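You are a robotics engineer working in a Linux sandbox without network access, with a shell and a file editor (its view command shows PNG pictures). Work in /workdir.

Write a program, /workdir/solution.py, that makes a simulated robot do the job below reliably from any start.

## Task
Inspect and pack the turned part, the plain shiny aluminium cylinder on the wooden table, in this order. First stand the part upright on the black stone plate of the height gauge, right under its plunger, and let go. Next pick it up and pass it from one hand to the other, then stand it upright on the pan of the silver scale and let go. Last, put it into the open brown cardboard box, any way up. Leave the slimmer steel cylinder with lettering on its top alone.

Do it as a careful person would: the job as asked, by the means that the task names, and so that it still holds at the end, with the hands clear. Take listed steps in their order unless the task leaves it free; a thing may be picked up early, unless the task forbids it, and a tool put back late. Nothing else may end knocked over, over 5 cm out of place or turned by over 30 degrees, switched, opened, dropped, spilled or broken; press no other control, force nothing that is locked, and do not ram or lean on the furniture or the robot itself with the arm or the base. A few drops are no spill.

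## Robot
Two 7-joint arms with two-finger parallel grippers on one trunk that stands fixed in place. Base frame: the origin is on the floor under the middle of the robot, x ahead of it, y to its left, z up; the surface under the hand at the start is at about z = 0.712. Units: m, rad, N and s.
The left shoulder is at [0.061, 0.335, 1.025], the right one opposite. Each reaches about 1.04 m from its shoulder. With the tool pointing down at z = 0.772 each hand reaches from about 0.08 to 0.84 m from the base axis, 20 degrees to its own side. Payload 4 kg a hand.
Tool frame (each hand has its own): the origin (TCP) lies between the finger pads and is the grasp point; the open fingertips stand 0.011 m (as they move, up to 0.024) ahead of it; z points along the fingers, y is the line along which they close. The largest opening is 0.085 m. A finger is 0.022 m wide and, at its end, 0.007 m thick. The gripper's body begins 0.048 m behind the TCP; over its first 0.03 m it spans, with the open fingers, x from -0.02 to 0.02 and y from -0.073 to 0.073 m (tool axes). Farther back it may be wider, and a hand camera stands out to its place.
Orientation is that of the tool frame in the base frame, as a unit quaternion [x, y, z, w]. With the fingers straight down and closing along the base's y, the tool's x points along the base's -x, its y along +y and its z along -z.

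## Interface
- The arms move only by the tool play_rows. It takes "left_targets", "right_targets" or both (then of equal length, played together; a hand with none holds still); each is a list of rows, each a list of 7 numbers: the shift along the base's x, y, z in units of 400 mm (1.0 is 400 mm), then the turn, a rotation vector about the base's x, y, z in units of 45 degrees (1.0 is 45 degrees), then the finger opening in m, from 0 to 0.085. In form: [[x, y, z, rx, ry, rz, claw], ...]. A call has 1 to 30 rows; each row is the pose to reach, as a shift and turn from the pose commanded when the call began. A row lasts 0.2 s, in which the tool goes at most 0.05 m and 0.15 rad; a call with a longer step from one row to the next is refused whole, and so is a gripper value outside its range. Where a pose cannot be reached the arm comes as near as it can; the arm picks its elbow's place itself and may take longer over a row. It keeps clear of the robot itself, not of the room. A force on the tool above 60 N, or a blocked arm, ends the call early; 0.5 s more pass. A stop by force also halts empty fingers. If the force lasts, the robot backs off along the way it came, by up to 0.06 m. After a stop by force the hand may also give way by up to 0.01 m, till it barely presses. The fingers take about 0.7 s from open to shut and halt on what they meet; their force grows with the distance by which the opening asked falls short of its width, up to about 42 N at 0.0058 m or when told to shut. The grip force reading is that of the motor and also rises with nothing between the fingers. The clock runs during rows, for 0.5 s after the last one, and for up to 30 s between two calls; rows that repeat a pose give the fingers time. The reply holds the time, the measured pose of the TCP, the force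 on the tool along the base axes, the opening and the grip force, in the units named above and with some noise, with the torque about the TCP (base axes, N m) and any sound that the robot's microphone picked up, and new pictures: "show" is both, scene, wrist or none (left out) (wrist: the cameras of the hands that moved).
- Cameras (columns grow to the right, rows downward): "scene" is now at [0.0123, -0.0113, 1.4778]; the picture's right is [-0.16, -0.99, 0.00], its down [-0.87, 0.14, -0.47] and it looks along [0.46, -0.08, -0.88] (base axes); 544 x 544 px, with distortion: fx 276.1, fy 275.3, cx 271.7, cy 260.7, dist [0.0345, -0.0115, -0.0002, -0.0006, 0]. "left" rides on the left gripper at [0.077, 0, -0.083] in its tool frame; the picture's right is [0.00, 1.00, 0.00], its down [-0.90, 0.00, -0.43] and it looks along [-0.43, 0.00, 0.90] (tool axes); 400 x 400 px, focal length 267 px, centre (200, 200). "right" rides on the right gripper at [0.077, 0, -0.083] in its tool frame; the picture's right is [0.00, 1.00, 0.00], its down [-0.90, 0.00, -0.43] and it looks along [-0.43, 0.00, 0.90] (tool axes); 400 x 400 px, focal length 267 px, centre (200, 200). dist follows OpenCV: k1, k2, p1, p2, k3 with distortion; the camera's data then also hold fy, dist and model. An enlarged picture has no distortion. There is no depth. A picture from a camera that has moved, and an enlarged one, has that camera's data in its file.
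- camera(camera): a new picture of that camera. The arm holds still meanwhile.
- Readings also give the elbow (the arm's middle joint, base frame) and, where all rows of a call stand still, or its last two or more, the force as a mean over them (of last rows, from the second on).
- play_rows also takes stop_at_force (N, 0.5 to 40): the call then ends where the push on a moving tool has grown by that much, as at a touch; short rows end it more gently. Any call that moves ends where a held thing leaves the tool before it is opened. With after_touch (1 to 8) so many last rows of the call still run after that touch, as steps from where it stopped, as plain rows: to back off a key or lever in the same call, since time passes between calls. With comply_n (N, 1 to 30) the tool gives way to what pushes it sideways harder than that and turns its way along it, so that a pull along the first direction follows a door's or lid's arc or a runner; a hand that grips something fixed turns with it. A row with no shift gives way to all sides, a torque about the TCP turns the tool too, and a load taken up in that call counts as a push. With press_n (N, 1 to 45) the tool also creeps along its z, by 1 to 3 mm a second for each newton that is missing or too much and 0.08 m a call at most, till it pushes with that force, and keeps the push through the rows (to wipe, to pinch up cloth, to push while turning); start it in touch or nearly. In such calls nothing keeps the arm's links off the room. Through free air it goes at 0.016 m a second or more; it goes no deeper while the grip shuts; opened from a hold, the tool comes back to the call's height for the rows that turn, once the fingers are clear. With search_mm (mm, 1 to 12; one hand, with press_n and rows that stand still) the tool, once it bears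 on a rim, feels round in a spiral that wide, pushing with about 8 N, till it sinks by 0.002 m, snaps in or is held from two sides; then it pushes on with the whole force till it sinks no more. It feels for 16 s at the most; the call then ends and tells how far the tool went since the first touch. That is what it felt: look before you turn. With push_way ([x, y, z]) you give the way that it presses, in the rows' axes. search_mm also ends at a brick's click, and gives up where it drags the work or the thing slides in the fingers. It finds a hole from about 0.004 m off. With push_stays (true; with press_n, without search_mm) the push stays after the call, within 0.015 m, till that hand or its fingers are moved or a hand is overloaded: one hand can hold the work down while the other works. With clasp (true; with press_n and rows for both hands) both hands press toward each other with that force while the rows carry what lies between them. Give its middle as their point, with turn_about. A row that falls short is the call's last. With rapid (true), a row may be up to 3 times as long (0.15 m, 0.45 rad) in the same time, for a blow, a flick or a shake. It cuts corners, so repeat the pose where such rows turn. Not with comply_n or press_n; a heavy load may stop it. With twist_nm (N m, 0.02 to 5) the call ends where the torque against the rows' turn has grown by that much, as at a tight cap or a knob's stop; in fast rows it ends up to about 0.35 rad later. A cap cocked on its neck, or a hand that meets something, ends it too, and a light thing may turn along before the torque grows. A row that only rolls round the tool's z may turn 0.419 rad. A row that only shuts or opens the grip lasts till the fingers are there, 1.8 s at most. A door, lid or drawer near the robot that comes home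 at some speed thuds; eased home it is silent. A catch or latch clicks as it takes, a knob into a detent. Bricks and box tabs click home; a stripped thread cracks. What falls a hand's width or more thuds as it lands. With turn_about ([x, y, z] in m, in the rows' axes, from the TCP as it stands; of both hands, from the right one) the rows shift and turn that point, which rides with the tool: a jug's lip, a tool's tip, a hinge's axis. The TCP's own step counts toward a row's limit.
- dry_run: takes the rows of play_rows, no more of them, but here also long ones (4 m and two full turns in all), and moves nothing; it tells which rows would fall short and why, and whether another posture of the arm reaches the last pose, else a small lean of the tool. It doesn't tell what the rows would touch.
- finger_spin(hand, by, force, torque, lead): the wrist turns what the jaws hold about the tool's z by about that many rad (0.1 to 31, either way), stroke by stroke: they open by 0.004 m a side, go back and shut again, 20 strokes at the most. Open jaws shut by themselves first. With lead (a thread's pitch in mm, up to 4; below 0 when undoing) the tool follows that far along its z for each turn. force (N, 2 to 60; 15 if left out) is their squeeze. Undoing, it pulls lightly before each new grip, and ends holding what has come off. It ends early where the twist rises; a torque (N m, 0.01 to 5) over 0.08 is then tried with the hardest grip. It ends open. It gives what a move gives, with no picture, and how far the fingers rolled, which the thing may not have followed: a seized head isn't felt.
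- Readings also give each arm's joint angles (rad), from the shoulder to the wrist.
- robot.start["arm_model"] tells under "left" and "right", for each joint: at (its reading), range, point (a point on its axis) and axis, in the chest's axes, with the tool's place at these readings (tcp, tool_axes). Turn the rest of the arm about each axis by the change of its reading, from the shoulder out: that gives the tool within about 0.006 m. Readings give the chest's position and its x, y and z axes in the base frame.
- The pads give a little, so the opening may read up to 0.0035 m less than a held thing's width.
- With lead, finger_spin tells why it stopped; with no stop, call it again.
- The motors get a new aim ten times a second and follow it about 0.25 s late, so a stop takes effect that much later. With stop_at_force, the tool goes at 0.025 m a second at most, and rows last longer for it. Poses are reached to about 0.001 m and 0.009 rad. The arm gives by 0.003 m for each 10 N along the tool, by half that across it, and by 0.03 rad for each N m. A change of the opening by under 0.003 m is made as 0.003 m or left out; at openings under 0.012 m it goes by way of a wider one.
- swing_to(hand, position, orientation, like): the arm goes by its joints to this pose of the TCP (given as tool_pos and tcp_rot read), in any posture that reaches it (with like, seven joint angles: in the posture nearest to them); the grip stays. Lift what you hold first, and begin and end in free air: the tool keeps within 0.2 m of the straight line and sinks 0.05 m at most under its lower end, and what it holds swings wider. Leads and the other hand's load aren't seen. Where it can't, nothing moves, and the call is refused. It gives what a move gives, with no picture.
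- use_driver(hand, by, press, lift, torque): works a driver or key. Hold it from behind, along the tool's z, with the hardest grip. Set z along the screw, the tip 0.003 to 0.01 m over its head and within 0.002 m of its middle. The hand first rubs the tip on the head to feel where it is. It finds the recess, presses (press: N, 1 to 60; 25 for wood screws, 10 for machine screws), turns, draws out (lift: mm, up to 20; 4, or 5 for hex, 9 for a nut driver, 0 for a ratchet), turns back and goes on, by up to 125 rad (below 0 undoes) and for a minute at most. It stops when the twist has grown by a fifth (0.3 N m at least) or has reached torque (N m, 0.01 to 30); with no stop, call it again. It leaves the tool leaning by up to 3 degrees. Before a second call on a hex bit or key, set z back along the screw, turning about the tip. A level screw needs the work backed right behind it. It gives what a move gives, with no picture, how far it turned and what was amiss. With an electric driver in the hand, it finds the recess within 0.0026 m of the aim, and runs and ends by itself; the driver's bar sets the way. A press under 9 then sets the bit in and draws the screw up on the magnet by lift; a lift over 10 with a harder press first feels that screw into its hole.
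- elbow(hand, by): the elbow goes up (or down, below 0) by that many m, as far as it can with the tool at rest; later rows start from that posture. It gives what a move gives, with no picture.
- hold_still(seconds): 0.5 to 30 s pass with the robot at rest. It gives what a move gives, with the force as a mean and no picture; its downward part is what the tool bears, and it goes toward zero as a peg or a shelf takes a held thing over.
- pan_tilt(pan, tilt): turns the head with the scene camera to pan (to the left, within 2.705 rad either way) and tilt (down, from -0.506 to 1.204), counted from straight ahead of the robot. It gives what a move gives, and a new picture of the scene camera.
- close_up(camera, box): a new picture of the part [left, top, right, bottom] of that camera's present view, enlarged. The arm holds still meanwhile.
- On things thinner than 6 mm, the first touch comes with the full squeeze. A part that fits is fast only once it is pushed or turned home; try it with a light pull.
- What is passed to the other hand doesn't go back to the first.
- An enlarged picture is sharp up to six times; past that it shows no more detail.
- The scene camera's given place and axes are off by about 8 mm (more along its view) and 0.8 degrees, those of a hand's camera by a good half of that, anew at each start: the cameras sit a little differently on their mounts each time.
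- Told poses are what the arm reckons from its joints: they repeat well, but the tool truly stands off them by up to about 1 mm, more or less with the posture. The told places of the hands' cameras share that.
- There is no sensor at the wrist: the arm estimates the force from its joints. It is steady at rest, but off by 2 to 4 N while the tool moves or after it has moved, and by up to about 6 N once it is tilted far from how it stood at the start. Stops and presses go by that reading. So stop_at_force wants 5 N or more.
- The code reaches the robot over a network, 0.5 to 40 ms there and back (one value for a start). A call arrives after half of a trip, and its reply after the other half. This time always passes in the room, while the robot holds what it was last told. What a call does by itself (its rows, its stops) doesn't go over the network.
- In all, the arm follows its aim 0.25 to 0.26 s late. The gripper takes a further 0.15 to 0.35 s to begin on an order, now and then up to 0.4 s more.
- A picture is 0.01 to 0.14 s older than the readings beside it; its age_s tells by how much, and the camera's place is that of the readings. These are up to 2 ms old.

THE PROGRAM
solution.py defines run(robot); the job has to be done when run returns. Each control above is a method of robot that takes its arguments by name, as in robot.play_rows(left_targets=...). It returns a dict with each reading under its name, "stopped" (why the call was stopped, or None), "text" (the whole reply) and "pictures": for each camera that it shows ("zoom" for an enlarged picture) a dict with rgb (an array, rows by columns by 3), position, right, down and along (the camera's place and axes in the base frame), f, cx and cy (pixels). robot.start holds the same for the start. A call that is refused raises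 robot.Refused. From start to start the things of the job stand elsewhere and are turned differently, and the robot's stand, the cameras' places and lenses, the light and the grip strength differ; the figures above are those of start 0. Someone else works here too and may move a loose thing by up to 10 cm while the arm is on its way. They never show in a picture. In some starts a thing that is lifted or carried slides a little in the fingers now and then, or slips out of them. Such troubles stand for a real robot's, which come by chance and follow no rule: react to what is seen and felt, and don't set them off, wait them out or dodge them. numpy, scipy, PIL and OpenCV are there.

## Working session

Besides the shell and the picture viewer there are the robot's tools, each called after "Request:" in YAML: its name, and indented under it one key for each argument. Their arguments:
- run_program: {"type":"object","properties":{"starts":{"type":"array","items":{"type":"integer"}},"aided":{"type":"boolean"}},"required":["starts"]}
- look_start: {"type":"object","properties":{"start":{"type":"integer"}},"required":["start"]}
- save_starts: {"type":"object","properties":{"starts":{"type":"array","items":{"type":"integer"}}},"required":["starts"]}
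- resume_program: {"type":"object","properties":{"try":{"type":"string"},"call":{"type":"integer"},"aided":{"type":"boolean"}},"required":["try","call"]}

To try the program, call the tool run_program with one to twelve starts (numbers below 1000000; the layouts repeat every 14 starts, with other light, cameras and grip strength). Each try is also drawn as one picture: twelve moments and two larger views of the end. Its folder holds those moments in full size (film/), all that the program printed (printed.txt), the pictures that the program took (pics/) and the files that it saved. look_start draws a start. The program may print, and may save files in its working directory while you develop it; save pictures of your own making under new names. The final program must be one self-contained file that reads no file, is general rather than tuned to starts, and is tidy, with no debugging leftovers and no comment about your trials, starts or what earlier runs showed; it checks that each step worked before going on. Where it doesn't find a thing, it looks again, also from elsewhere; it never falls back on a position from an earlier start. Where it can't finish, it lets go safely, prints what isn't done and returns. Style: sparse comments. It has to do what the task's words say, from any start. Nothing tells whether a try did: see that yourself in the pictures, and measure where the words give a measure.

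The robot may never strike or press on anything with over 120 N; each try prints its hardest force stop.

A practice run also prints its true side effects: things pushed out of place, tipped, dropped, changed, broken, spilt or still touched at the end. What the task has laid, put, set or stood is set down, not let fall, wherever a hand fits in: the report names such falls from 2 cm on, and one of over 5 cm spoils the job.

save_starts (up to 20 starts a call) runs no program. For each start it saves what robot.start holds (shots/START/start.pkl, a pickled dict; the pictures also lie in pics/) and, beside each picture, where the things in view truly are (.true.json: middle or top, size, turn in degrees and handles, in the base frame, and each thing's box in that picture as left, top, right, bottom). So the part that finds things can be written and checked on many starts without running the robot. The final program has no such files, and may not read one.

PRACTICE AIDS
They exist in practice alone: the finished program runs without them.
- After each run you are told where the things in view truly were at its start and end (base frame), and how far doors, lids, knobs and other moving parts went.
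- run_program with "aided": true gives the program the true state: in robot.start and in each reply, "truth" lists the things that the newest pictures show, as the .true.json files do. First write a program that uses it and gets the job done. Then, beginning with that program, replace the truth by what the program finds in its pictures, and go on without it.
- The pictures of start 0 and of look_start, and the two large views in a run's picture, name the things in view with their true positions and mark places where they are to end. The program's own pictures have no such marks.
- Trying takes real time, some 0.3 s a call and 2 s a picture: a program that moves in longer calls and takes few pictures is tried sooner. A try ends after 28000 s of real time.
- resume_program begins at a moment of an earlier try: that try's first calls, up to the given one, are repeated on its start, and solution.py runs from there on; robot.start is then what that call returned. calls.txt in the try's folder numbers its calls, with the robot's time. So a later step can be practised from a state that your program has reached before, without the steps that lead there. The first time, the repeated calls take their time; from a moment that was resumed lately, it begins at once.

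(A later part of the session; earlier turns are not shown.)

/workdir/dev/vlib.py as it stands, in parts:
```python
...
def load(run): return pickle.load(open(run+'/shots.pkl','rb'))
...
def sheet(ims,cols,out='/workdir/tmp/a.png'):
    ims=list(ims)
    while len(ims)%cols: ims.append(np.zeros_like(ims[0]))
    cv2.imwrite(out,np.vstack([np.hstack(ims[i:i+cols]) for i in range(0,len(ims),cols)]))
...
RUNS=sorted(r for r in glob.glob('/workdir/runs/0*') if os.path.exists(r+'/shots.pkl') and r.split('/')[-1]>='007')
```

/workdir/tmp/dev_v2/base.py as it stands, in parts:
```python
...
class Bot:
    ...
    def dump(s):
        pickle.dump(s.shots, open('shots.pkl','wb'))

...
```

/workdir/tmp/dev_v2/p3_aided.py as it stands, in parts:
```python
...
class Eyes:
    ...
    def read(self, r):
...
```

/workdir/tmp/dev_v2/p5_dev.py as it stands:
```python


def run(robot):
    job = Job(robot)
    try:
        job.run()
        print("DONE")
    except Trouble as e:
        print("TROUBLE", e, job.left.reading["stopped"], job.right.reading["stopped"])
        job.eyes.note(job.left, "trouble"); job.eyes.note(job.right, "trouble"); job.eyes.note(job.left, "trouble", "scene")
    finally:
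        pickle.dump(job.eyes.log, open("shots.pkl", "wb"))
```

```bash
cd /workdir; cat dev/p3_vision.py
```

```text
def traced(corners, count, end=0):
    """Points along a line, each with its direction and, on an upper or lower rim, the ways of its two faces."""
    corners = np.array(corners, float)
    along = np.r_[0, np.cumsum(np.linalg.norm(np.diff(corners, axis=0), axis=1))]
    at = (np.arange(count) + 0.5) / count * along[-1]
    a, b = (np.column_stack([np.interp(at + by, along, c) for c in corners.T]) for by in (-1e-4, 1e-4))
    return np.stack([(a + b) / 2, b - a, np.cross(b - a, UP), np.tile(end * UP, (count, 1))], axis=1)


def rim(a, b, r, z, count):
    """The edge of a level rectangle with rounded corners."""
    corners = [(x * (a - r) + r * np.cos(angle), y * (b - r) + r * np.sin(angle), z)
               for i, (x, y) in enumerate(((1, 1), (-1, 1), (-1, -1), (1, -1)))
               for angle in np.linspace(i, i + 1, 40) * np.pi / 2]
    return traced(corners + corners[:1], count, 1 if z else -1)


def circle(r, z, count=48):
    return rim(r, r, r, z, count)


def plate_edges(z):
    """A rim of the plate. Its free end counts most, since the gauge's head hides the other."""
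    end = traced([(-PLATE[0], PLATE[1], z), (-PLATE[0], -PLATE[1], z)], 18, 1 if z else -1)
    return np.concatenate([rim(*PLATE[:2], 0, z, 72), end])


def pad_edges():
    """The edges of the open finger pads, in tool axes."""
    x, inner, outer, root, tip = 0.011, 0.0426, 0.049, -0.0267, 0.0105
    lines = [((side, y, root), (side, y, tip - 0.006), 9) for side, y in ((x, outer), (x, inner + 0.0012), (-x, inner))]
    lines += [((side, inner + 0.001, z), (side, outer - 0.001, z), 3)
              for side, z in ((x - 0.002, tip - 0.001), (x, root), (-x, root))]
    lines += [((-0.006, inner, tip), (0.006, inner, tip), 5)]
    pad = np.concatenate([traced([a, b], count) for a, b, count in lines])
    return np.concatenate([pad, pad * [1, -1, 1]])


PART_TOP = np.concatenate([circle(PART_R - CHAMFER, PART_H), circle(PART_R, PART_H - CHAMFER)])
OUTLINES = {
    "part": PART_TOP,
    "whole": np.concatenate([PART_TOP, circle(PART_R, 0)]),
    "master": circle(MASTER_R - 0.0005, PART_H),
    "gauge": np.concatenate([plate_edges(z) for z in (PLATE[2], 0)]),
    "scale": rim(*SCALE[:2], 0.02, SCALE[2], 96),
    "box": np.concatenate([rim(BOX[0] - wall, BOX[1] - wall, 0, BOX[2], 60) for wall in (0, 0.003)]),
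    "pads": pad_edges(),
}


def lying_outline(eyes):
    """The lying part shows by its flanks and by the two ends of the band in which it mirrors the ceiling."""
    y, z = eyes[:, 1:2], eyes[:, 2:] - PART_R
    band = np.arctan2(y, z) / 2 + np.tile(np.linspace(-0.8, 0.8, 15), 2)
    flanks = np.arctan2(y, z) + np.arccos(PART_R / np.maximum(np.hypot(y, z), PART_R)) * np.repeat([-1, 1], 9)
    x = np.r_[np.repeat([-1, 1], 15), np.tile(np.linspace(-0.9, 0.9, 9), 2)] * (PART_H / 2 - CHAMFER)
    angles, on_end = np.hstack([band, flanks]), np.arange(48) < 30
    points, ahead = (np.stack(np.broadcast_arrays(x + 2e-4 * by * ~on_end, PART_R * np.sin(angles + 0.01 * by * on_end),
                                                  PART_R * (1 + np.cos(angles + 0.01 * by * on_end))), -1) for by in (0, 1))
    return points, ahead - points, np.ones(angles.shape, bool)


def outline(name, eyes):
    """Edge points of a thing, their directions and which of them show, for eyes given in its own axes."""
    if name == "lying":
        return lying_outline(eyes)
    points, ways, *faces = np.moveaxis(OUTLINES[name], 1, 0)
    side, end = (eyes @ face.T >= (points * face).sum(-1) for face in faces)
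    shows = side ^ end if name == "gauge" else side | end
    if name != "whole":
        return points, ways, shows
    ratio = PART_R / np.maximum(np.hypot(eyes[:, :1], eyes[:, 1:2]), PART_R)
    angles = np.arctan2(eyes[:, 1:2], eyes[:, :1]) + np.arccos(ratio) * np.repeat([-1, 1], 18)
    flanks = Place(0, 0, angles, 0).at(PART_R, 0, np.tile(np.linspace(0.05, 0.95, 18), 2) * PART_H)
    return (np.hstack([np.tile(points, (len(eyes), 1, 1)), flanks]), np.vstack([ways, np.tile(2e-4 * UP, (36, 1))]),
            np.hstack([shows, np.tile(ratio < 1, 36)]))


def grid(middle, spans, steps):
    """Places (x, y, yaw, z) within the spans round a place."""
    ranges = [at + (np.arange(-round(span / step), round(span / step) + 1) * step if step else np.zeros(1))
              for at, span, step in zip(middle, spans, steps)]
    return np.stack(np.meshgrid(*ranges, indexing="ij"), -1).reshape(-1, 4)


def feet_of(places):
    return places[:, [0, 1, 3]]


class View:
    """A picture, and the search for known outlines among its edges."""

    def __init__(self, picture, shift=0.0):
        self.rgb = cv2.GaussianBlur(picture["rgb"].astype(np.float32), (0, 0), 0.9)
        self.eye = np.array(picture["position"]) + shift
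        self.axes = np.array([picture[way] for way in ("right", "down", "along")])
        self.f, self.centre = picture["f"], complex(picture["cx"] - 0.5, picture["cy"] - 0.5)
        # Edges are complex numbers with twice their angle, so that it does not matter which side is brighter.
        tone = np.sqrt(self.rgb + 10)
        doubled = ((cv2.Sobel(tone, -1, 1, 0) + 1j * cv2.Sobel(tone, -1, 0, 1)) ** 2).sum(-1)
        strength, across = np.abs(doubled), np.exp(0.5j * np.angle(doubled))
        v, u = np.indices(strength.shape)
        beside = [map_coordinates(strength, [v + s * across.imag, u + s * across.real], order=1) for s in (-1, 1)]
        self.edges = -doubled * (strength >= np.maximum(*beside))
        self.grain = 12 * np.median(strength) + 0.2
        self.blurred = {}

    def project(self, points):
        q = (points - self.eye) @ self.axes.T
        return self.centre + self.f * (q[..., 0] + 1j * q[..., 1]) / np.maximum(q[..., 2], 1e-3)

    def within(self, pixels, margin=-2):
        v, u = (np.array(self.edges.shape) - 1) / 2
        return (np.abs(pixels.real - u) < u + margin) & (np.abs(pixels.imag - v) < v + margin)

    def colour(self, points, channel):
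        pixels = self.project(points)
        return map_coordinates(self.rgb[..., channel], [pixels.imag, pixels.real], order=1, mode="nearest") + 1

    def greenness(self, points):
        red, green, blue = (self.colour(points, channel) for channel in range(3))
        return np.mean((2 * green - red - blue) / (red + green + blue))

    def gleam(self, place, band):
        """From 0 to 1, how far the band of a lying part outshines what lies beyond both its ends."""
        x, y, z = np.moveaxis(band, -1, 0)
        inside, outside = (self.colour(place.at(reach * x, y, z), 2).reshape(len(x), 2, -1).mean(-1) for reach in (0.7, 1.35))
        return np.clip(2.5 * np.log(inside / outside).min(1), 0, 1)

    def blackness(self, place):
        """From 0 to 1, how much darker a plate is than what lies round it."""
        x, y, _ = (RING * PLATE).T
        inside, outside = (np.median(self.colour(place.at(reach * x, reach * y, PLATE[2]), 0), 1) for reach in (0.7, 1.7))
        return np.clip(1.5 * np.log(outside / inside), 0, 1)

    def match(self, name, places, blur, every=1):
        """For each place, the share of the outline that lies on edges running its way."""
        faint = self.grain
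        if name == "gauge":  # the speckles in the stone must not count as edges
            blur, faint = max(blur, 1.5), 6 * faint
        if (blur, faint) not in self.blurred:
            self.blurred[blur, faint] = gaussian_filter(self.edges / (np.abs(self.edges) + faint), blur) * 2.5 * blur
        place = Place(*places.T[..., None])
        points, ways, shows = outline(name, Place(0, 0, -places[:, 2], 0).at(*(self.eye - feet_of(places)).T))
        looks = self.gleam(place, points[:, :30:3]) if name == "lying" else self.blackness(place) if name == "gauge" else 1
        points, ways, shows = points[..., ::every, :], ways[..., ::every, :], shows[:, ::every]
        a, b = (self.project(place.at(*np.moveaxis(p, -1, 0))) for p in (points, points + ways))
        seen = shows & self.within(a)
        found = map_coordinates(self.blurred[blur, faint], [a.imag[seen], a.real[seen]], order=1)
        along = np.zeros(seen.shape)
        along[seen] = np.minimum(1, (found * np.exp(-2j * np.angle((b - a)[seen]))).real)
        return (1 + looks) / 2 * along.sum(1) / np.maximum(seen.sum(1), 0.7 * shows.sum(1) + 1)

    def search(self, name, places, steps, count=8):
        """Refine the best of some places that lie the given steps apart. Returns (match, place), best first."""
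        top = 0 if name == "pads" else PART_H * UP
        places = places[self.within(self.project(feet_of(places) + top), 60)]
        if not len(places):
            return []
        steps = np.array(steps)
        blur = max(2.0, 0.8 * steps[0] * self.f / np.median(np.linalg.norm(feet_of(places) + top - self.eye, axis=1)))
        scores = np.concatenate([self.match(name, places[i:i + 4000], blur, 3) for i in range(0, len(places), 4000)])
        best = []
        while len(best) < count and scores.max() > -1:
            best.append(places[scores.argmax()])
            scores[(np.abs(places - best[-1]) <= 2.5 * steps).all(1)] = -1
        best = np.array(best)
        moves = np.array(list(product(*[(0, -step, step) if step else (0,) for step in steps])))
        while blur > 0.5:
            moves, blur = moves / 2, blur / 2
            for _ in range(6):
                near = best[:, None] + moves
                scores = self.match(name, near.reshape(-1, 4), max(blur, 1.0)).reshape(len(best), -1)
                best = near[np.arange(len(best)), scores.argmax(1)]
                if not scores.argmax(1).any():
                    break
        return sorted(zip(scores.max(1), (Place(*place) for place in best)), reverse=True)


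def mount_error(picture, pose):
    """How far a hand's camera sits from its told place, in tool axes, judged by where the open pads show."""
    in_tool = {way: picture[way] @ pose.R for way in ("right", "down", "along")}
    view = View({**picture, **in_tool, "position": (picture["position"] - pose.p) @ pose.R})
    steps = (0.0015, 0.0015, 0.01, 0.002)
    score, pads = view.search("pads", grid((0, 0, 0, 0), (0.018, 0.018, 0, 0.02), steps), steps)[0]
    return score, -pads.p


class Eyes:
    """Keeps the places of the things up to date."""

    STEPS = {"gauge": (0.01, 0.01, 0.1, 0), "scale": (0.01, 0.01, 0.13, 0), "box": (0.008, 0.008, 0.13, 0),
             "master": (0.004, 0.004, 0, 0), "part": (0.004, 0.004, 0, 0), "lying": (0.006, 0.006, 0.2, 0)}

    def __init__(self, robot):
        self.robot, self.things, self.ruled_out = robot, {}, deque(maxlen=3)
        self.mounts = dict.fromkeys(("left", "right"), (0.0, np.zeros(3)))

    def overview(self):
        """Enlarged views of the table from the head."""
        picture = self.robot.pan_tilt(pan=0.0, tilt=0.9)["pictures"]["scene"]
        middle, f = np.tile([picture["cx"], picture["cy"]], 2), picture["f"]
        boxes = [np.clip(middle + f * np.array([u - 0.43, -0.45, u + 0.43, 0.41]), 0, len(picture["rgb"]) - 1)
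                 for u in (-0.4, 0, 0.4)]
        return [View(self.robot.close_up(camera="scene", box=box.astype(int).tolist())["pictures"]["zoom"]) for box in boxes]

    def view(self, arm):
        picture = self.robot.camera(camera=arm.hand)["pictures"][arm.hand]
        if arm.opening > OPEN - 0.001 and self.mounts[arm.hand][0] < 0.8:
            self.mounts[arm.hand] = max(self.mounts[arm.hand], mount_error(picture, arm.pose), key=lambda fit: fit[0])
        return View(picture, arm.pose.R @ self.mounts[arm.hand][1])

    def best(self, views, name, places):
        """The best match for a thing among some places, and its place."""
        if name in PART_NAMES:
            places[:, 3] = ground(self.things, feet_of(places))
        return max((found for view in views for found in view.search(name, places, self.STEPS[name])), default=(0, None))

    def survey(self, views):
        """Find roughly where everything stands."""
        last = [self.things[name] for name in PART_NAMES if name in self.things]
        self.things.clear()
        for name, turn in (("gauge", 1.0), ("scale", 1.6), ("box", 1.6), ("master", 0)):
            places = self.open_places(name, turn)
            score, place = self.best(views, name, places[distance(feet_of(places), self.things) > 0.015])
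            if score < 0.35:
                raise Trouble("the %s is not in sight" % name)
            self.things[name] = place
        found = []
        for name, turn in zip(PART_NAMES, (0, 1.6)):
            places = self.open_places(name, turn)
            feet = feet_of(places)
            likely = (beyond(self.things, feet) < 0.2) & (level_gap(feet, self.things["master"].p) > 0.04)
            found += [self.best(views, name, places[likely])] + [(0.55, place) for place in last]
            score, place = max(found, key=lambda f: f[0])
            DEBUG("survey", name, [(round(f[0], 2), np.array(f[1])) for f in found])
            if score >= 0.5:
                break
        if score < 0.3:
            raise Trouble("the part is not in sight")
        self.things["part"] = place

    def open_places(self, name, turn):
        places = grid(Place(0.62, 0), (0.44, 0.66, turn, 0), self.STEPS[name])
        for other, place in self.ruled_out:
            if other == name or {other, name} == set(PART_NAMES):
                places = places[level_gap(feet_of(places), place.p) > 0.03]
        return places

    def measure(self, view, name, least=0.3):
        """Find a thing near its last place in a close view. Returns its place, or None."""
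        turn = {"gauge": 0.3, "scale": 0.4, "box": 0.5, "lying": 1.6}.get(name, 0)
        score, place = self.best([view], name, grid(self.things[name], (0.13, 0.13, turn, 0), self.STEPS[name]))
        DEBUG("measure", name, round(score, 2), np.array(place))
        if score < least:
            return None
        self.things[name] = place
        return place

    def measure_toppled(self, view):
        """Find the part lying near its last place. Its ends look alike; the top is the one that points away."""
        self.things["lying"] = last = self.things.pop("part")
        lying = self.measure(view, "lying", 0.38)
        if not lying:
            self.things["part"] = self.things.pop("lying")
        elif lying.local(last.p)[0] > 0.02:
            self.things["lying"] = lying._replace(yaw=lying.yaw + np.pi)
        return lying

    def turn_scale(self, view):
        """Tell the scale's ends apart by its green display."""
        scale = self.things["scale"]
        x, y = np.meshgrid(np.linspace(-0.03, 0.03, 13), np.linspace(0.075, 0.095, 5))
        if view.greenness(scale.at(x, y, SCALE[2])) < view.greenness(scale.at(x, -y, SCALE[2])):
            self.things["scale"] = scale._replace(yaw=scale.yaw + np.pi)

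    def has_moved(self, view, name):
        """Whether a thing that the hand partly hides clearly stands elsewhere now."""
        here, _ = self.best([view], name, np.array([self.things[name]]))
        score, place = self.best([view], name, grid(self.things[name], (0.12, 0.12, 0.4, 0), self.STEPS[name]))
        DEBUG("has moved", name, round(here, 2), round(score, 2), place and place.p - self.things[name].p)
        return score > max(0.3, here + 0.1)

    def measure_hold(self, arm):
        """Find how the part sits in the fingers. Returns whether it is there, and upright."""
        x, y, z = arm.foot
        steps = (0.002, 0.002, 0, 0.003)
        found = self.view(arm).search("whole", grid((x, y, 0, z - 0.018), (0.008, 0.008, 0, 0.03), steps), steps)
        score, place = max(found, default=(0, None))
        DEBUG("hold", arm.hand, round(score, 2), place.p - arm.foot, "at", arm.foot, "t", arm.reading["time"])
        if score > 0.28:
            arm.hold = arm.pose.R.T @ (place.p - arm.pose.p)
        return score > 0.28
```

```bash
cd /workdir; cat dev/p4_job.py | sed -n 1,270p
```

```text
class Job:
    def __init__(self, robot):
        self.robot = robot
        self.left, self.right = Arm(robot, "left"), Arm(robot, "right")
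        self.eyes = Eyes(robot)
        self.things = self.eyes.things
        self.over_pan = None
        self.lost = False

    @property
    def others(self):
        return {name: place for name, place in self.things.items() if name not in PART_NAMES}

    @property
    def part_names(self):
        return [name for name in PART_NAMES if name in self.things]

    # Planning

    def route(self, start, goal, hold):
        """Poses that carry the part as low as is safe, round what it must not fall on, or None."""
        shift = (goal.p - start.p) * [1, 1, 0]
        across = np.cross(UP, shift) / max(np.linalg.norm(shift), 1e-6)
        half = turned(turn_between(start.R, goal.R) / 2) @ start.R
        spared = self.things["master"].p, self.things["scale"].at(*TARE_KEY)
        # A part that slides down in the fingers must not sweep the light box along.
        padded = {**self.others, "box": self.things["box"]._replace(z=TABLE + 0.02)}
        heights = np.arange(0.016, 0.15, 0.006)
        for margin in (0.015, 0.004):
            found = []
            for detour in (0, 0.06, -0.06, 0.12, -0.12, 0.18, -0.18):
                line = between([start, Pose((start.p + goal.p) / 2 + detour * across, half), goal], 0.025, 0.12)
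                feet = np.array([pose.p + pose.R @ hold for pose in line])
                lifts = TABLE + heights[:, None] - feet[:, 2]
                free = np.minimum(part_room(feet + lifts[..., None] * UP, padded),
                                  hand_room(line, self.others, 2 * PART_R, lifts)) > margin
                level = minimum_filter1d(maximum_filter1d(free.argmax(0), 7), 5)
                chosen = level, np.arange(len(line))
                if free[chosen].all():
                    risk = sum(level_gap(feet, spot) < PART_R + 0.03 for spot in spared) + 20 * beyond(self.things, feet)
                    cost = (0.03 + heights[level] + 0.1 * risk).sum() + 0.1 * abs(detour)
                    found.append((cost, list(map(raised, line, lifts[chosen]))))
            if found:
                return min(found, key=lambda f: f[0])[1]
        return None

    def is_flat_under(self, foot):
        """Whether the part, let down from here, would stand squarely."""
        levels = ground(self.things, foot + 0.8 * PART_R * RING)
        return np.ptp(levels) < 0.001 and part_room(np.r_[foot[:2], levels[0] + 0.012], self.others) > 0.006

    def approach_room(self, pose, length, opening=OPEN):
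        return clearance(between([backed(pose, length), pose], 0.015), self.others, opening)

    def top_grips(self, arm, goal, headings, height):
        """Paths, with their postures, on which a hand takes the part from above and brings it to the goal."""
        foot = self.things["part"].p
        turns = np.radians([0, 25, -25, 50, -50, 75, -75, 100, -100, 130, -130, 155, -155, 180])
        for room, pitch, camera_up in product((0.02, 0.004), np.radians([90, 75, 60, 50]), (True, False)):
            grip = Grip(pitch, camera_up, height)
            ends = [grip.pose(goal, heading) for heading in headings]
            ends = [end for end in ends if arm.chain.reaches(end) and arm.chain.reaches(raised(end, 0.08))
                    and self.approach_room(end, 0.08) > 0.008]
            for heading in np.r_[arm.bearing(foot) + turns, headings]:
                pose = grip.pose(foot, heading)
                if not ends or not arm.chain.reaches(pose) or self.approach_room(pose, 0.14) < room:
                    continue
                for end in sorted(ends, key=lambda end: np.linalg.norm(turn_between(pose.R, end.R)))[:3]:
                    path = [backed(pose, 0.14), pose, raised(pose, 0.06), raised(end, 0.08), end]
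                    if arm.chain.posture_for(path, self.others) is None:
                        continue
                    path[2:4] = self.route(pose, end, pose.R.T @ (foot - pose.p)) or []
                    posture = arm.chain.posture_for(path, self.others) if len(path) > 3 else None
                    if posture is not None:
                        DEBUG("top grip", arm.hand, np.degrees([pitch, heading]), camera_up, room, posture)
                        yield path, posture
                        break

    def slide_way(self, foot, spot):
        """The part's way over the plate to a spot on it, first back from the column if it stands beside that."""
        gauge = self.things["gauge"]
        x, y, _ = gauge.local(foot)
        return [gauge.at(min(x, UNDER_PLUNGER[0]), y, PLATE[2]), gauge.at(*spot, PLATE[2])]

    def side_grips(self):
        """Paths, with their postures, on which the left hand takes the part low from the side, on the plate."""
        gauge, foot = self.things["gauge"], self.things["part"].p
        if abs(foot[2] - gauge.z - PLATE[2]) > 0.005:
            return
        places = foot, *self.slide_way(foot, UNDER_PLUNGER), gauge.at(*PLATE_REST, PLATE[2])
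        for heading in gauge.yaw + np.radians([-35, -45, -20, -55, 0, -70, 20, -90, 40, 60, 90]):
            pose, corner, under, rest = (SIDE_GRIP.pose(place, heading) for place in places)
            path = [backed(pose, 0.09), pose, corner, under, backed(under, 0.09), under, rest]
            if clearance(between(path, 0.015), self.others) > 0.003:
                posture = self.left.chain.posture_for(path, self.others)
                if posture is not None:
                    DEBUG("side grip", np.degrees(heading), posture)
                    yield path, posture

    def meeting(self):
        """The left hand's pose for the hand-over, and the right hand's path from there to the scale."""
        left, right = self.left, self.right
        pan = self.things["scale"].at(*PAN, SCALE[2])
        start, hold, here = left.pose, left.hold, left.foot
        spots = np.array([(x, y, TABLE) for x in np.arange(0.36, 0.78, 0.03) for y in np.arange(-0.21, 0.25, 0.03)])
        cost = level_gap(spots, here) + level_gap(spots, pan) + 5 * np.maximum(0, 0.11 - distance(spots, self.others))
        for spot in spots[np.argsort(cost)]:
            for height, heading, pitch in product((0.05, 0.075, 0.1), np.radians([-70, -90, -50]), np.radians([62, 52])):
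                foot = spot + height * UP
                R = pointing(heading, SIDE_GRIP.pitch)
                grip = Grip(pitch, False, HANDOVER_HEIGHT)
                give, take = Pose(foot - R @ hold, R), grip.pose(foot, heading + np.pi)
                if not (left.chain.reaches(give) and right.chain.reaches(take)):
                    continue
                if min(self.approach_room(give, 0.1), self.approach_room(take, 0.12)) < 0.02:
                    continue
                there = self.route(start, give, hold)
                if not there or not left.chain.can_follow(left.joints, [start, *there, give, backed(give, 0.1)], self.others):
                    continue
                for turn in np.radians([30, 45, 15, 60]):
                    end = grip.pose(pan, right.bearing(pan) + turn)
                    onward = right.chain.reaches(end) and self.route(take, end, take.R.T @ (foot - take.p))
                    path = [backed(take, 0.12), take, *(onward or []), end]
                    posture = right.chain.posture_for(path, self.others) if onward else None
                    if posture is not None:
                        DEBUG("meeting", foot, np.degrees([heading, pitch, turn]), posture)
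                        return give, path, posture
        raise Trouble("the hands find no place to meet")

    def turning_grips(self, arm):
        """Paths, with their postures, on which a hand takes the lying part and stands it up on bare table."""
        lying = self.things["lying"]
        middle = lying.p + PART_R * UP
        spots = self.free_spots(middle, 0.03)[:60:6] + PART_H / 2 * UP
        turns = np.radians([0, 30, -30, 60, -60, 90, -90, 120, -120, 150, -150])
        for top, room, lean, pitch, camera_up in product(lying.yaw + np.array([0, np.pi]), (0.012, 0.005), (0, 0.25, -0.25),
                                                         np.radians([55, 65, 45, 75, 35]), (False, True)):
            axis = yawed(top)[:, 0]
            pose = backed(Pose(middle, turned(lean * axis) @ pointing(top + np.pi, pitch, camera_up)), TURNING_BACK)
            if not arm.chain.reaches(pose) or self.approach_room(pose, 0.14) < room:
                continue
            upright = turned(np.cross(axis, UP) * np.pi / 2) @ pose.R
            for spot, turn, lift in product(spots, turns, (0.035, 0.07, 0.11)):
                end = backed(Pose(spot, yawed(turn) @ upright), TURNING_BACK)
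                path = [backed(pose, 0.14), pose, raised(pose, lift), raised(end, lift), end, backed(end, 0.09)]
                if (arm.chain.reaches(end) and distance(np.linspace(middle, spot, 12) + lift * UP, self.others).min() > 0.052
                        and clearance(between(path[2:]), self.others) > room):
                    posture = arm.chain.posture_for(path, self.others)
                    if posture is not None:
                        DEBUG("turning grip", top, room, lean, np.degrees([pitch, turn]), camera_up, lift, spot)
                        yield path, posture
                        break

    def free_spots(self, near, room):
        """Places on bare table with that much room around the part, nearest first."""
        spots = feet_of(grid(Place(*near[:2]), (0.24, 0.24, 0, 0), (0.02, 0.02, 0, 0)))
        spots = spots[(distance(spots, self.others) > PART_R + room) & (beyond(self.things, spots) == 0)]
        return spots[np.argsort(level_gap(spots, near))]

    # Moves

    def go(self, arm, poses):
        """Take an empty hand to the first of the poses that it can get to."""
        for pose in poses:
            posture = arm.chain.posture_for([pose], self.things)
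            if posture is not None and clearance([pose], self.things) > 0.04:
                with suppress(NoWay):
                    return arm.travel([pose], posture, self.things)
        raise NoWay("no free way for the %s arm" % arm.hand)

    def approach(self, arm, plans):
        """Take an empty hand to the start of the first planned path that it can get to. Returns that path."""
        for path, posture in islice(plans, 6):
            for by_way_of_park in (False, True):
                with suppress(NoWay):
                    if by_way_of_park:
                        self.park(arm)
                    arm.travel(path, posture, self.things)
                    return path
        raise Trouble("the %s hand finds no grip on the part" % arm.hand)

    def park(self, arm):
        side = np.sign(arm.chain.shoulder[1])
        spot = np.array([0.4, 0.5 * side, 1.08])
        if np.linalg.norm(arm.pose.p - spot) > 0.02:
            self.go(arm, [Pose(spot, pointing(heading * side, np.pi / 2)) for heading in (0.3, -1.2, 1.8)])

    def look_down(self, arm, point, height, pitches=(60, 75, 45, 30)):
        axes = [pointing(arm.bearing(point) + turn, pitch) for pitch, turn
                in product(np.radians(pitches), np.radians([0, 30, -30, 60, -60, 90, -90, 135, -135]))]
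        self.go(arm, [backed(Pose(point, R), height) for R in axes])
        return self.eyes.view(arm)

    def sweep(self):
        """Views of the table from both hands."""
        views = []
        for arm, side in ((self.left, 1), (self.right, -1)):
            for x, y in ((0.42, 0.35), (0.7, 0.35), (0.7, 0.05), (0.42, 0.05)):
                with suppress(Trouble):
                    views.append(self.look_down(arm, np.array([x, side * y, TABLE + 0.2]), 0.2))
            self.park(arm)
        return views

    def views_of(self, arm, name):
        """Close views of a thing, one by one: from above, or from the side if it stands under the gauge's head."""
        foot = self.things[name].p
        hidden = name in PART_NAMES and distance(foot + 0.14 * UP, self.others) < 0.02
        for pitches in [(25, 35, 45), (40, 15)] if hidden else [(60, 75, 45, 30), (90, 40)]:
            yield self.look_down(arm, foot + 0.04 * UP, 0.24, pitches)

    def inspect(self, arm, name):
        """Measure a thing from close by, and rule its place out if it is not there."""
        with suppress(NoWay):
            for view in self.views_of(arm, name):
                if self.eyes.measure(view, name, 0.4) or name == "part" and self.eyes.measure_toppled(view):
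                    return self.eyes.turn_scale(view) if name == "scale" else None
        self.eyes.ruled_out.append((name, self.things.pop(name)))
        raise Trouble("the %s is not where it seemed to be" % name)

    def look(self, arm, name):
        return self.eyes.measure(self.eyes.view(arm), name)

    def close_in(self, arm, pose, name, strict):
        """Bring the fingers round the part and shut them, steering by sight. Returns whether they hold it."""
        for back, leeway in ((0.06, 0.015), (0, 0.008), (None, 0.004)):
            before = self.things[name]
            seen = self.look(arm, name)
            if not seen or np.linalg.norm(seen.p - before.p) > leeway:
                DEBUG("take again", strict, seen and seen.p - before.p)
                if strict:
                    return False
                seen = self.things[name] = before
            pose = Pose(pose.p + seen.p - before.p, pose.R)
            if back is not None and arm.move(backed(pose, back), step=0.02 if back else 0.005, touch=None if back else 10):
                return False
        arm.set_fingers(0.0)
        DEBUG("grip", arm.opening, arm.reading[arm.hand + "_grasp_force"])
        if not arm.has_part():
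            arm.let_go()
        return arm.has_part()

    def take(self, arm, plans, name="part"):
        """Grip the part, which may have been moved or may lean on an edge. Returns the planned path."""
        strict = name == "part"
        for _ in range(4):
            path = self.approach(arm, plans())
            planned = self.things[name]
            if self.close_in(arm, path[1], name, strict):
                arm.keep(self.things.pop(name).p)
                return path
            arm.move(Pose(path[0].p, arm.pose.R), step=0.02)
            self.things[name] = planned
            if not (self.look(arm, name) or any(self.eyes.measure(view, name, 0.4) for view in self.views_of(arm, name))):
                raise Trouble("the part is not where it was")
            strict = name == "part" and level_gap(self.things[name].p, planned.p) > 0.012
        raise Trouble("the %s hand could not grip the part" % arm.hand)

    def check_hold(self, arm, slack=0.01):
        if not self.eyes.measure_hold(arm) or np.linalg.norm(arm.hold - arm.first_hold) > slack:
            raise Trouble("the part has slid in the %s hand" % arm.hand)

    def carry(self, arm, foot, R):
        """Bring the held part over a place. Pauses to check the hold, but not over an edge."""
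        hold = arm.hold
        route = self.route(arm.pose, Pose(foot - R @ hold, R), hold)
        if not route:
            raise Trouble("no free way for the part")
        flat = [self.is_flat_under(pose.p + pose.R @ hold) for pose in route] + [False]
```

```bash
cd /workdir; cat dev/p4_job.py | sed -n 271,510p; cat dev/p5_dev.py
```

```text
        leg = []
        for i, pose in enumerate(route):
            leg.append(Pose(pose.p + pose.R @ (hold - arm.hold), pose.R))
            if i == len(route) - 1 or (flat[i] and (i == 0 or len(leg) > 2 or not flat[i + 1])):
                arm.move(*leg, step=0.03)
                self.check_hold(arm)
                leg = []

    def lower(self, arm, level):
        """Lower the held part till it bears on something. Returns whether that was felt."""
        down = raised(arm.pose, level - arm.foot[2])
        if arm.pose.p[2] > down.p[2] + 0.004 and arm.move(raised(down, 0.004), step=0.005, touch=9):
            return True
        return arm.move(raised(down, -0.012), step=0.001, touch=7)

    def release(self, arm, opening=OPEN):
        foot = arm.foot
        self.things["part"] = Place(*foot[:2], 0.0, ground(self.things, foot))
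        arm.let_go(opening)

    def set_down(self, arm, foot, opening=OPEN):
        """Stand the held part at the place that it hangs over, and let go."""
        arm.move(Pose(arm.pose.p + (foot - arm.foot) * [1, 1, 0], arm.pose.R))
        for _ in range(2):
            touched = self.lower(arm, foot[2])
            self.check_hold(arm, 0.04)
            DEBUG("set down", touched, arm.foot - foot)
            if abs(arm.foot[2] - foot[2]) < 0.005:
                self.release(arm, opening)
                return
        raise Trouble("the part did not come to rest where it should")

    def slide(self, spot):
        """Slide the part over the plate, so that it meets only the plunger's tapered tip."""
        arm = self.left
        pose, foot = arm.pose, arm.foot
        way = [Pose(pose.p + (to - foot) * [1, 1, 0] + 0.001 * UP, pose.R) for to in self.slide_way(foot, spot)]
        if arm.move(*way, step=0.005, touch=15):
            raise Trouble("the part caught on the gauge")

    def confirm(self, arm, foot, within):
        """Draw the hand back and see whether the part stands by itself at its place."""
        arm.move(backed(arm.pose, 0.09), step=0.015)
        self.robot.hold_still(seconds=1.5)
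        part = self.look(arm, "part")
        DEBUG("confirm", part and part.p - foot)
        return part and np.linalg.norm(part.p - foot) < within

    def stand_up(self, arm):
        path = self.take(arm, lambda: self.turning_grips(arm), "lying")
        arm.move(*path[2:4], step=0.02, turn=0.1)
        arm.keep(backed(arm.pose, -TURNING_BACK).p - PART_H / 2 * UP)
        self.check_hold(arm, 0.02)
        self.set_down(arm, np.r_[arm.foot[:2], TABLE])
        arm.move(backed(arm.pose, 0.09), step=0.02)

    def bring(self, arm, goal, headings=None, height=0.043):
        """Take the part from above, wherever it is, and carry it over the goal."""
        if headings is None:
            headings = arm.bearing(goal) + np.radians([0, -20, 20, -40, 40, -60, 60])
        if "lying" in self.things:
            self.stand_up(arm)
        path = self.take(arm, lambda: self.top_grips(arm, goal, headings, height))
        self.carry(arm, goal, path[-1].R)

    def take_from_side(self):
        """Grip the part low from the side, first standing it on the free end of the plate if need be."""
        arm = self.left
        if "lying" in self.things or not any(self.side_grips()):
            rest = self.things["gauge"].at(*PLATE_REST, PLATE[2])
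            self.bring(arm, rest)
            self.set_down(arm, rest)
            arm.move(backed(arm.pose, 0.09), step=0.02)
        self.take(arm, self.side_grips)
        self.check_hold(arm, 0.007)

    def put_down(self, arm):
        """Stand a badly held part on the nearest flat place with room for the hand; a crooked one needs more room."""
        upright = self.eyes.measure_hold(arm)
        start, foot = arm.pose, arm.foot
        below = np.r_[foot[:2], ground(self.things, foot)]
        spots = list(self.free_spots(foot, 0.02 if upright else 0.04))
        if self.is_flat_under(foot) and (upright or foot[2] < below[2] + 0.004):
            spots.insert(0, below)
        for spot in spots:
            goal = Pose(start.p + spot - foot, start.R)
            if self.approach_room(goal, 0.09, 0.08) > 0.002:
                route = self.route(start, goal, arm.hold) if level_gap(spot, foot) > 0 else [start]
                if route and arm.chain.follow(arm.joints, [start, *route, goal], 0):
                    arm.move(*route, step=0.03)
                    break
        level = ground(self.things, arm.foot)
        if not self.lower(arm, level) and level > TABLE:
            self.lower(arm, TABLE)
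        self.release(arm, 0.08)

    def clear_hands(self):
        """Let go of the part safely, and draw both hands back."""
        for arm in (self.right, self.left):
            try:
                arm.set_fingers(arm.claw)
                if arm.hold is not None:
                    self.put_down(arm)
            except Trouble:
                if arm.hold is not None:
                    self.lower(arm, TABLE)
                    self.release(arm, 0.08)
            if arm.lost_at is not None:
                self.things["part"] = Place(*arm.lost_at[:2], 0.0, ground(self.things, arm.lost_at))
                arm.lost_at = None
            if arm.claw < 0.08:
                arm.let_go(0.08)
            feet = [self.left.foot] if self.left.hold is not None else [self.things[name].p for name in self.part_names]
            if any(np.linalg.norm(foot + 0.04 * UP - arm.pose.p) < 0.08 for foot in feet):
                arm.move(backed(arm.pose, 0.09), step=0.01, touch=20)
            arm.let_go()

    # The steps of the job

    def look_round(self):
        """Find everything from the head, then measure each thing from close by."""
        self.park(self.left)
        self.park(self.right)
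        views = self.eyes.overview() + (self.sweep() if self.lost else [])
        self.lost = True
        self.eyes.survey(views)
        on_right = self.things["part"].y < -0.1
        for name in ["box", "scale"] + ["part"] * int(on_right):
            self.inspect(self.right, name)
        self.park(self.right)
        for name in ["gauge", "master"] + ["part"] * int(not on_right):
            self.inspect(self.left, name)
        self.lost = False
        self.eyes.ruled_out.clear()

    def gauge(self):
        self.take_from_side()
        self.slide(UNDER_PLUNGER)
        self.release(self.left)
        if not self.confirm(self.left, self.things["gauge"].at(*UNDER_PLUNGER, PLATE[2]), 0.006):
            raise Trouble("the part is not under the plunger")

    def hand_over(self):
        left, right = self.left, self.right
        self.take_from_side()
        self.slide(PLATE_REST)
        self.check_hold(left)
        give, path, posture = self.meeting()
        right.travel(path, posture, self.others)
        meet = give.p + give.R @ left.hold
        self.carry(left, meet, give.R)
        left.move(Pose(meet - give.R @ left.hold, give.R), step=0.015)
        right.move(backed(path[1], 0.05), step=0.02)
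        self.check_hold(left)
        if right.move(Pose(path[1].p + left.foot - meet, path[1].R), step=0.005, touch=9):
            raise Trouble("the right hand met something")
        self.check_hold(left, 0.012)
        right.set_fingers(0.0)
        if not right.has_part():
            raise Trouble("the right hand missed the part")
        right.keep(left.foot)
        left.let_go()
        left.move(backed(left.pose, 0.1), step=0.015)
        right.set_fingers(0.0)
        self.over_pan = path[-1].R

    def weigh(self):
        arm = self.right
        pan = self.things["scale"].at(*PAN, SCALE[2])
        if arm.hold is None:
            self.park(self.left)
            self.bring(arm, pan)
        else:
            self.check_hold(arm)
            self.carry(arm, pan, self.over_pan)
        if self.eyes.has_moved(self.eyes.view(arm), "scale"):
            raise Trouble("the scale has been moved")
        self.set_down(arm, pan)
        if not self.confirm(arm, pan, 0.025):
            raise Trouble("the part is not on the pan")

    def pack(self):
        arm, box = self.right, self.things["box"]
        self.park(self.left)
        floor = box.at(0, 0, BOX_FLOOR)
        headings = box.yaw + np.radians([90, -90, 75, 105, -75, -105])
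        height = 0.058 if self.is_packed() else 0.049
        if self.is_packed() and ("lying" in self.things or not any(self.top_grips(arm, floor, headings, height))):
            print("The part is in the box as it fell; no hand fits round it.")
            return
        self.bring(arm, floor, headings, height)
        if self.eyes.has_moved(self.eyes.view(arm), "box"):
            raise Trouble("the box has been moved")
        self.set_down(arm, floor, 0.08)
        arm.move(raised(arm.pose, 0.05), step=0.01)
        arm.move(backed(arm.pose, 0.05), step=0.02)
        arm.let_go()
        view = self.look_down(arm, floor + 0.04 * UP, 0.24)
        if not (self.eyes.measure(view, "box") and self.eyes.measure(view, "part") and self.is_packed()):
            raise Trouble("the part is not in the box")

    def is_packed(self):
        inside = [self.things["box"].local(self.things[name].p) for name in self.part_names]
        return any(abs(x) < BOX[0] and abs(y) < BOX[1] for x, y, _ in inside)

    def attempt(self, step, first):
        """Do a step; after any trouble, free the hands and look round before the next go. Returns whether it worked."""
        for again in range(TRIES):
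            try:
                if again:
                    self.clear_hands()
                if again or first:
                    self.look_round()
                step()
                return True
            except (Trouble, self.robot.Refused) as why:
                DEBUG("TROUBLE", why, self.left.reading["time"], self.right.reading["time"])
                print("Trouble:", why)
        return False

    def withdraw(self):
        for action in (self.clear_hands, lambda: self.park(self.right), lambda: self.park(self.left)):
            with suppress(Trouble, self.robot.Refused):
                action()


def run(robot):
    job = Job(robot)
    steps = [(job.gauge, "stood under the plunger"), (job.hand_over, "passed to the other hand"),
             (job.weigh, "stood on the scale"), (job.pack, "put into the box")]
    while steps and job.attempt(steps[0][0], first=not job.things):
        steps.pop(0)
    job.withdraw()
    print("Not done: the part was not " + ", nor ".join(name for _, name in steps) if steps else "Done.")


import pickle
np.set_printoptions(precision=4, suppress=True, linewidth=200)
def DEBUG(*a):
    with open('log.txt','a') as f: print(*a,file=f)
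LOG, TRUE = [], {}
def read_truth(r):
    for t in r.get('truth') or []:
        n={'turned aluminium part':'part','small shipping box':'box','bench scale':'scale','steel setting master':'master','height gauge':'gauge'}.get(t['name'])
        if t['name']=='bench scale pan':
            y=wrapped(np.radians(t['yaw']-180)); TRUE['scale']=Place(*Place(*t['top'][:2],y).at(0,0.018)[:2],y)
        if t['name']=='measuring spot':
            y=wrapped(np.radians(t['yaw']-180)); TRUE['gauge']=Place(*Place(*t['top'][:2],y).at(-0.035,0)[:2],y)
        if n:
            TRUE[n]=Place(t['centre'][0],t['centre'][1],wrapped(np.radians(t['yaw']-180)),t['foot_top_z'][0])
            if n=='part': TRUE['tilt']=(t['tilt'],)
class Spy:
    def __init__(s,robot): s.r=robot; s.job=None
    def __getattr__(s,k):
        f=getattr(s.r,k)
        if k not in('camera','close_up'): return f
        def g(**kw):
            import inspect
            r=f(**kw); read_truth(r); cam=kw['camera']; arm=s.job.right if cam=='right' else s.job.left
            tag='/'.join(x.function for x in inspect.stack()[1:5] if x.function in('measure_hold','inspect','sweep','take','confirm','overview','pack','weigh'))
            LOG.append(dict(tag=tag,cam=cam,pic=list(r['pictures'].values())[0],true={k:tuple(v) for k,v in TRUE.items()},truth=r.get('truth'),pose=tuple(arm.pose),opening=arm.opening,hold=arm.hold,t=arm.reading['time'],things={k:tuple(v) for k,v in s.job.things.items()}))
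            DEBUG('pic',len(LOG)-1,tag,cam,*(['true part',np.array(TRUE['part']),TRUE['tilt']] if 'part' in TRUE else []))
            return r
        return g
_Job, _run = Job, run
class Job(_Job):
    def __init__(s,robot):
        super().__init__(robot); robot.job=s; hook(s)
def hook(job): pass
def run(robot):
    try: _run(Spy(robot))
    finally: pickle.dump(LOG, open("shots.pkl", "wb"))
```

```bash
cd /workdir; cat dev/vlib.py; echo ------; cat dev/g3.py; echo ------; cat dev/g6.py; echo -----; cat dev/g8.py; ls runs; ls runs/020* | head -30; df -h . | tail -1
```

```text
import pickle,glob,sys,time,os
DEBUG=lambda *a: None
exec(open('/workdir/dev/p1_model.py').read()+open('/workdir/dev/p3_vision.py').read())
np.set_printoptions(precision=4,suppress=True,linewidth=170)
def load(run): return pickle.load(open(run+'/shots.pkl','rb'))
def draw(view,items,k=2,gamma=0.7):
    im=cv2.resize((255*(view.rgb[...,::-1]/255)**gamma).astype(np.uint8),None,fx=k,fy=k,interpolation=cv2.INTER_CUBIC)
    for name,pl,col in items:
        pts,ways,shows=outline(name,pl.local(view.eye)[None]); pts=pts.reshape(-1,3)[shows[0]]
        for z in view.project(pl.at(*pts.T)):
            if abs(z)<3000: cv2.circle(im,(int(round((z.real+.5)*k-.5)),int(round((z.imag+.5)*k-.5))),1,col,-1)
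    return im
def sheet(ims,cols,out='/workdir/tmp/a.png'):
    ims=list(ims)
    while len(ims)%cols: ims.append(np.zeros_like(ims[0]))
    cv2.imwrite(out,np.vstack([np.hstack(ims[i:i+cols]) for i in range(0,len(ims),cols)]))
def mounts(run,log):
    out={}
    for hand in ('left','right'):
        es=[e for e in log[:9] if e['cam']==hand and e['opening']>0.084]
        out[hand]=max((mount_error(e['pic'],Pose(*e['pose'])) for e in es),key=lambda r:r[0])[1]
    return out
def view_of(e,m): return View(e['pic'],Pose(*e['pose']).R@m[e['cam']] if e['cam']!='scene' else 0)
RUNS=sorted(r for r in glob.glob('/workdir/runs/0*') if os.path.exists(r+'/shots.pkl') and r.split('/')[-1]>='007')
------
exec(open('/workdir/dev/vlib.py').read())
D=pickle.load(open('/workdir/tmp/gauge.pkl','rb')); g=np.random.default_rng(int(sys.argv[1])); E=[]
for run,k,pic,shift,true,prior in D:
    v=View(pic,shift); eyes=Eyes(None)
    for rep in range(1):
        eyes.things['gauge']=Place(*(np.array(prior)+g.uniform(-1,1,4)*[0.02,0.02,0.1,0]))
        sc,pl=eyes.best([v],'gauge',grid(eyes.things['gauge'],(0.13,0.13,0.3,0),eyes.STEPS['gauge']))
        d=np.array(pl)-true; E.append((sc,1e3*d[0],1e3*d[1],np.degrees(d[2])))
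        if np.hypot(*d[:2])>0.0055: print(run,k,np.round(E[-1],2))
E=np.array(E); print(len(E),'score',np.percentile(E[:,0],[0,5,50]),'mean',E[:,1:].mean(0),'rms',np.sqrt((E[:,1:]**2).mean(0)),'max',np.abs(E[:,1:]).max(0))
------
exec(open('/workdir/dev/vlib.py').read())
E=[]; seen=set()
for run in RUNS[::-1][int(sys.argv[1])::2]:
    if run.split('/')[-1]<'010': continue
    log=load(run); ks=[k for k,e in enumerate(log) if e['tag']=='overview'][::3]; s=run.split('start')[1]
    for k in (ks[:2] if s not in seen else ks[1:2]):
        eyes=Eyes(None); views=[View(e['pic']) for e in log[k:k+3]]; places=eyes.open_places('gauge',1.0)
        sc,pl=eyes.best(views,'gauge',places); d=np.array(pl)-log[k]['true']['gauge']; E.append((sc,1e3*d[0],1e3*d[1],np.degrees(d[2])))
        if np.hypot(*d[:2])>0.03 or sc<0.45: print(run,k,np.round(E[-1],2))
    seen.add(s)
E=np.array(E); print(len(E),'score',np.percentile(E[:,0],[0,5,50]),'mean',E[:,1:].mean(0),'rms',np.sqrt((E[:,1:]**2).mean(0)),'max',np.abs(E[:,1:]).max(0))
-----
exec(open('/workdir/dev/vlib.py').read())
ims=[]; run='/workdir/runs/020_start64'; log=load(run); m=mounts(run,log); eyes=Eyes(None)
for k in (0,1,2,55,56,57):
    e=log[k]; v=View(e['pic']); f=v.search('scale',eyes.open_places('scale',1.6),eyes.STEPS['scale'])
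    print(k,[(round(float(s),2),np.round(p[:3],2).tolist()) for s,p in f[:5]],np.round(e['true']['scale'],3))
    if k in(1,2,56,57): ims.append(cv2.resize(draw(v,[('scale',f[0][1],(0,0,255))],k=1),(600,600)))
for k in (4,59):
    e=log[k]; v=view_of(e,m); ims.append(cv2.resize(draw(v,[('scale',Place(*log[k+1]['things']['scale']),(0,0,255))],k=2),(600,600)))
sheet([ims[i] for i in (0,1,4,2,3,5)],3)
002_start1
003_start0
004_start0
005_start0
006_start0
007_start0
008_start1
008_start10
008_start11
008_start13
008_start2
008_start3
008_start4
008_start5
008_start6
008_start7
008_start8
008_start9
009_start10
009_start11
009_start13
009_start14
009_start15
009_start19
009_start2
009_start3
009_start4
009_start7
009_start8
009_start9
010_start10
010_start12
010_start14
010_start16
010_start17
010_start18
010_start20
010_start3
010_start4
010_start8
011_start0
011_start1
011_start11
011_start13
011_start2
011_start5
011_start6
011_start7
011_start8
011_start9
012_start0
012_start1
012_start13
012_start2
012_start3
012_start5
012_start6
012_start7
012_start8
012_start9
013_start0
013_start1
013_start13
013_start2
013_start3
013_start5
013_start6
013_start7
013_start8
013_start9
014_start0
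014_start1
014_start10
014_start11
014_start12
014_start13
014_start2
014_start4
014_start6
014_start8
015_start21
015_start22
015_start23
015_start24
015_start25
015_start26
015_start27
015_start28
015_start29
015_start30
015_start31
015_start32
016_start25
016_start33
016_start34
016_start35
016_start36
016_start37
016_start38
016_start39
016_start40
016_start41
016_start42
016_start43
017_start25
018_start25
019_start44
019_start45
019_start46
019_start47
019_start48
019_start49
019_start50
019_start51
019_start52
019_start53
020_start54
020_start55
020_start56
020_start57
020_start58
020_start59
020_start60
020_start61
020_start62
020_start63
020_start64
020_start65
runs/020_start54:
calls.txt
film
film.png
log.txt
pics
printed.txt
shots.pkl
solution.py

runs/020_start55:
calls.txt
film
film.png
log.txt
pics
printed.txt
shots.pkl
solution.py

runs/020_start56:
calls.txt
film
film.png
log.txt
pics
printed.txt
shots.pkl
solution.py

/dev/vda        252G  9.3G   72G  12% /
```

```bash
cd /workdir; cat > dev/g9.py <<'EOF'
exec(open('/workdir/dev/vlib.py').read())
# colour inside/outside of true scale, in overview and close-ups
rows=[]; seen=set(); keep=[]
for run in RUNS[::-1]:
    if run.split('/')[-1]<'010': continue
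    s=run.split('start')[1]
    if s in seen: continue
    seen.add(s); log=load(run)
    keep.append((run,[{k:e[k] for k in e if k!='truth'} for e in log[:8]]))
pickle.dump(keep,open('/workdir/tmp/first.pkl','wb')); print(len(keep))
EOF
python3 dev/g9.py; cat > dev/g10.py <<'EOF'
exec(open('/workdir/dev/vlib.py').read())
keep=pickle.load(open('/workdir/tmp/first.pkl','rb'))
ims=[]
for run,log in keep[:24]:
    ims.append(cv2.resize(log[2]['pic']['rgb'][...,::-1],(300,300),interpolation=cv2.INTER_AREA))
sheet(ims,6)
print([ (e['tag'],e['cam']) for e in keep[0][1]])
EOF
python3 dev/g10.py
```

```text
64
[('overview', 'scene'), ('overview', 'scene'), ('overview', 'scene'), ('inspect', 'right'), ('inspect', 'right'), ('inspect', 'left'), ('inspect', 'left'), ('inspect', 'left')]
```

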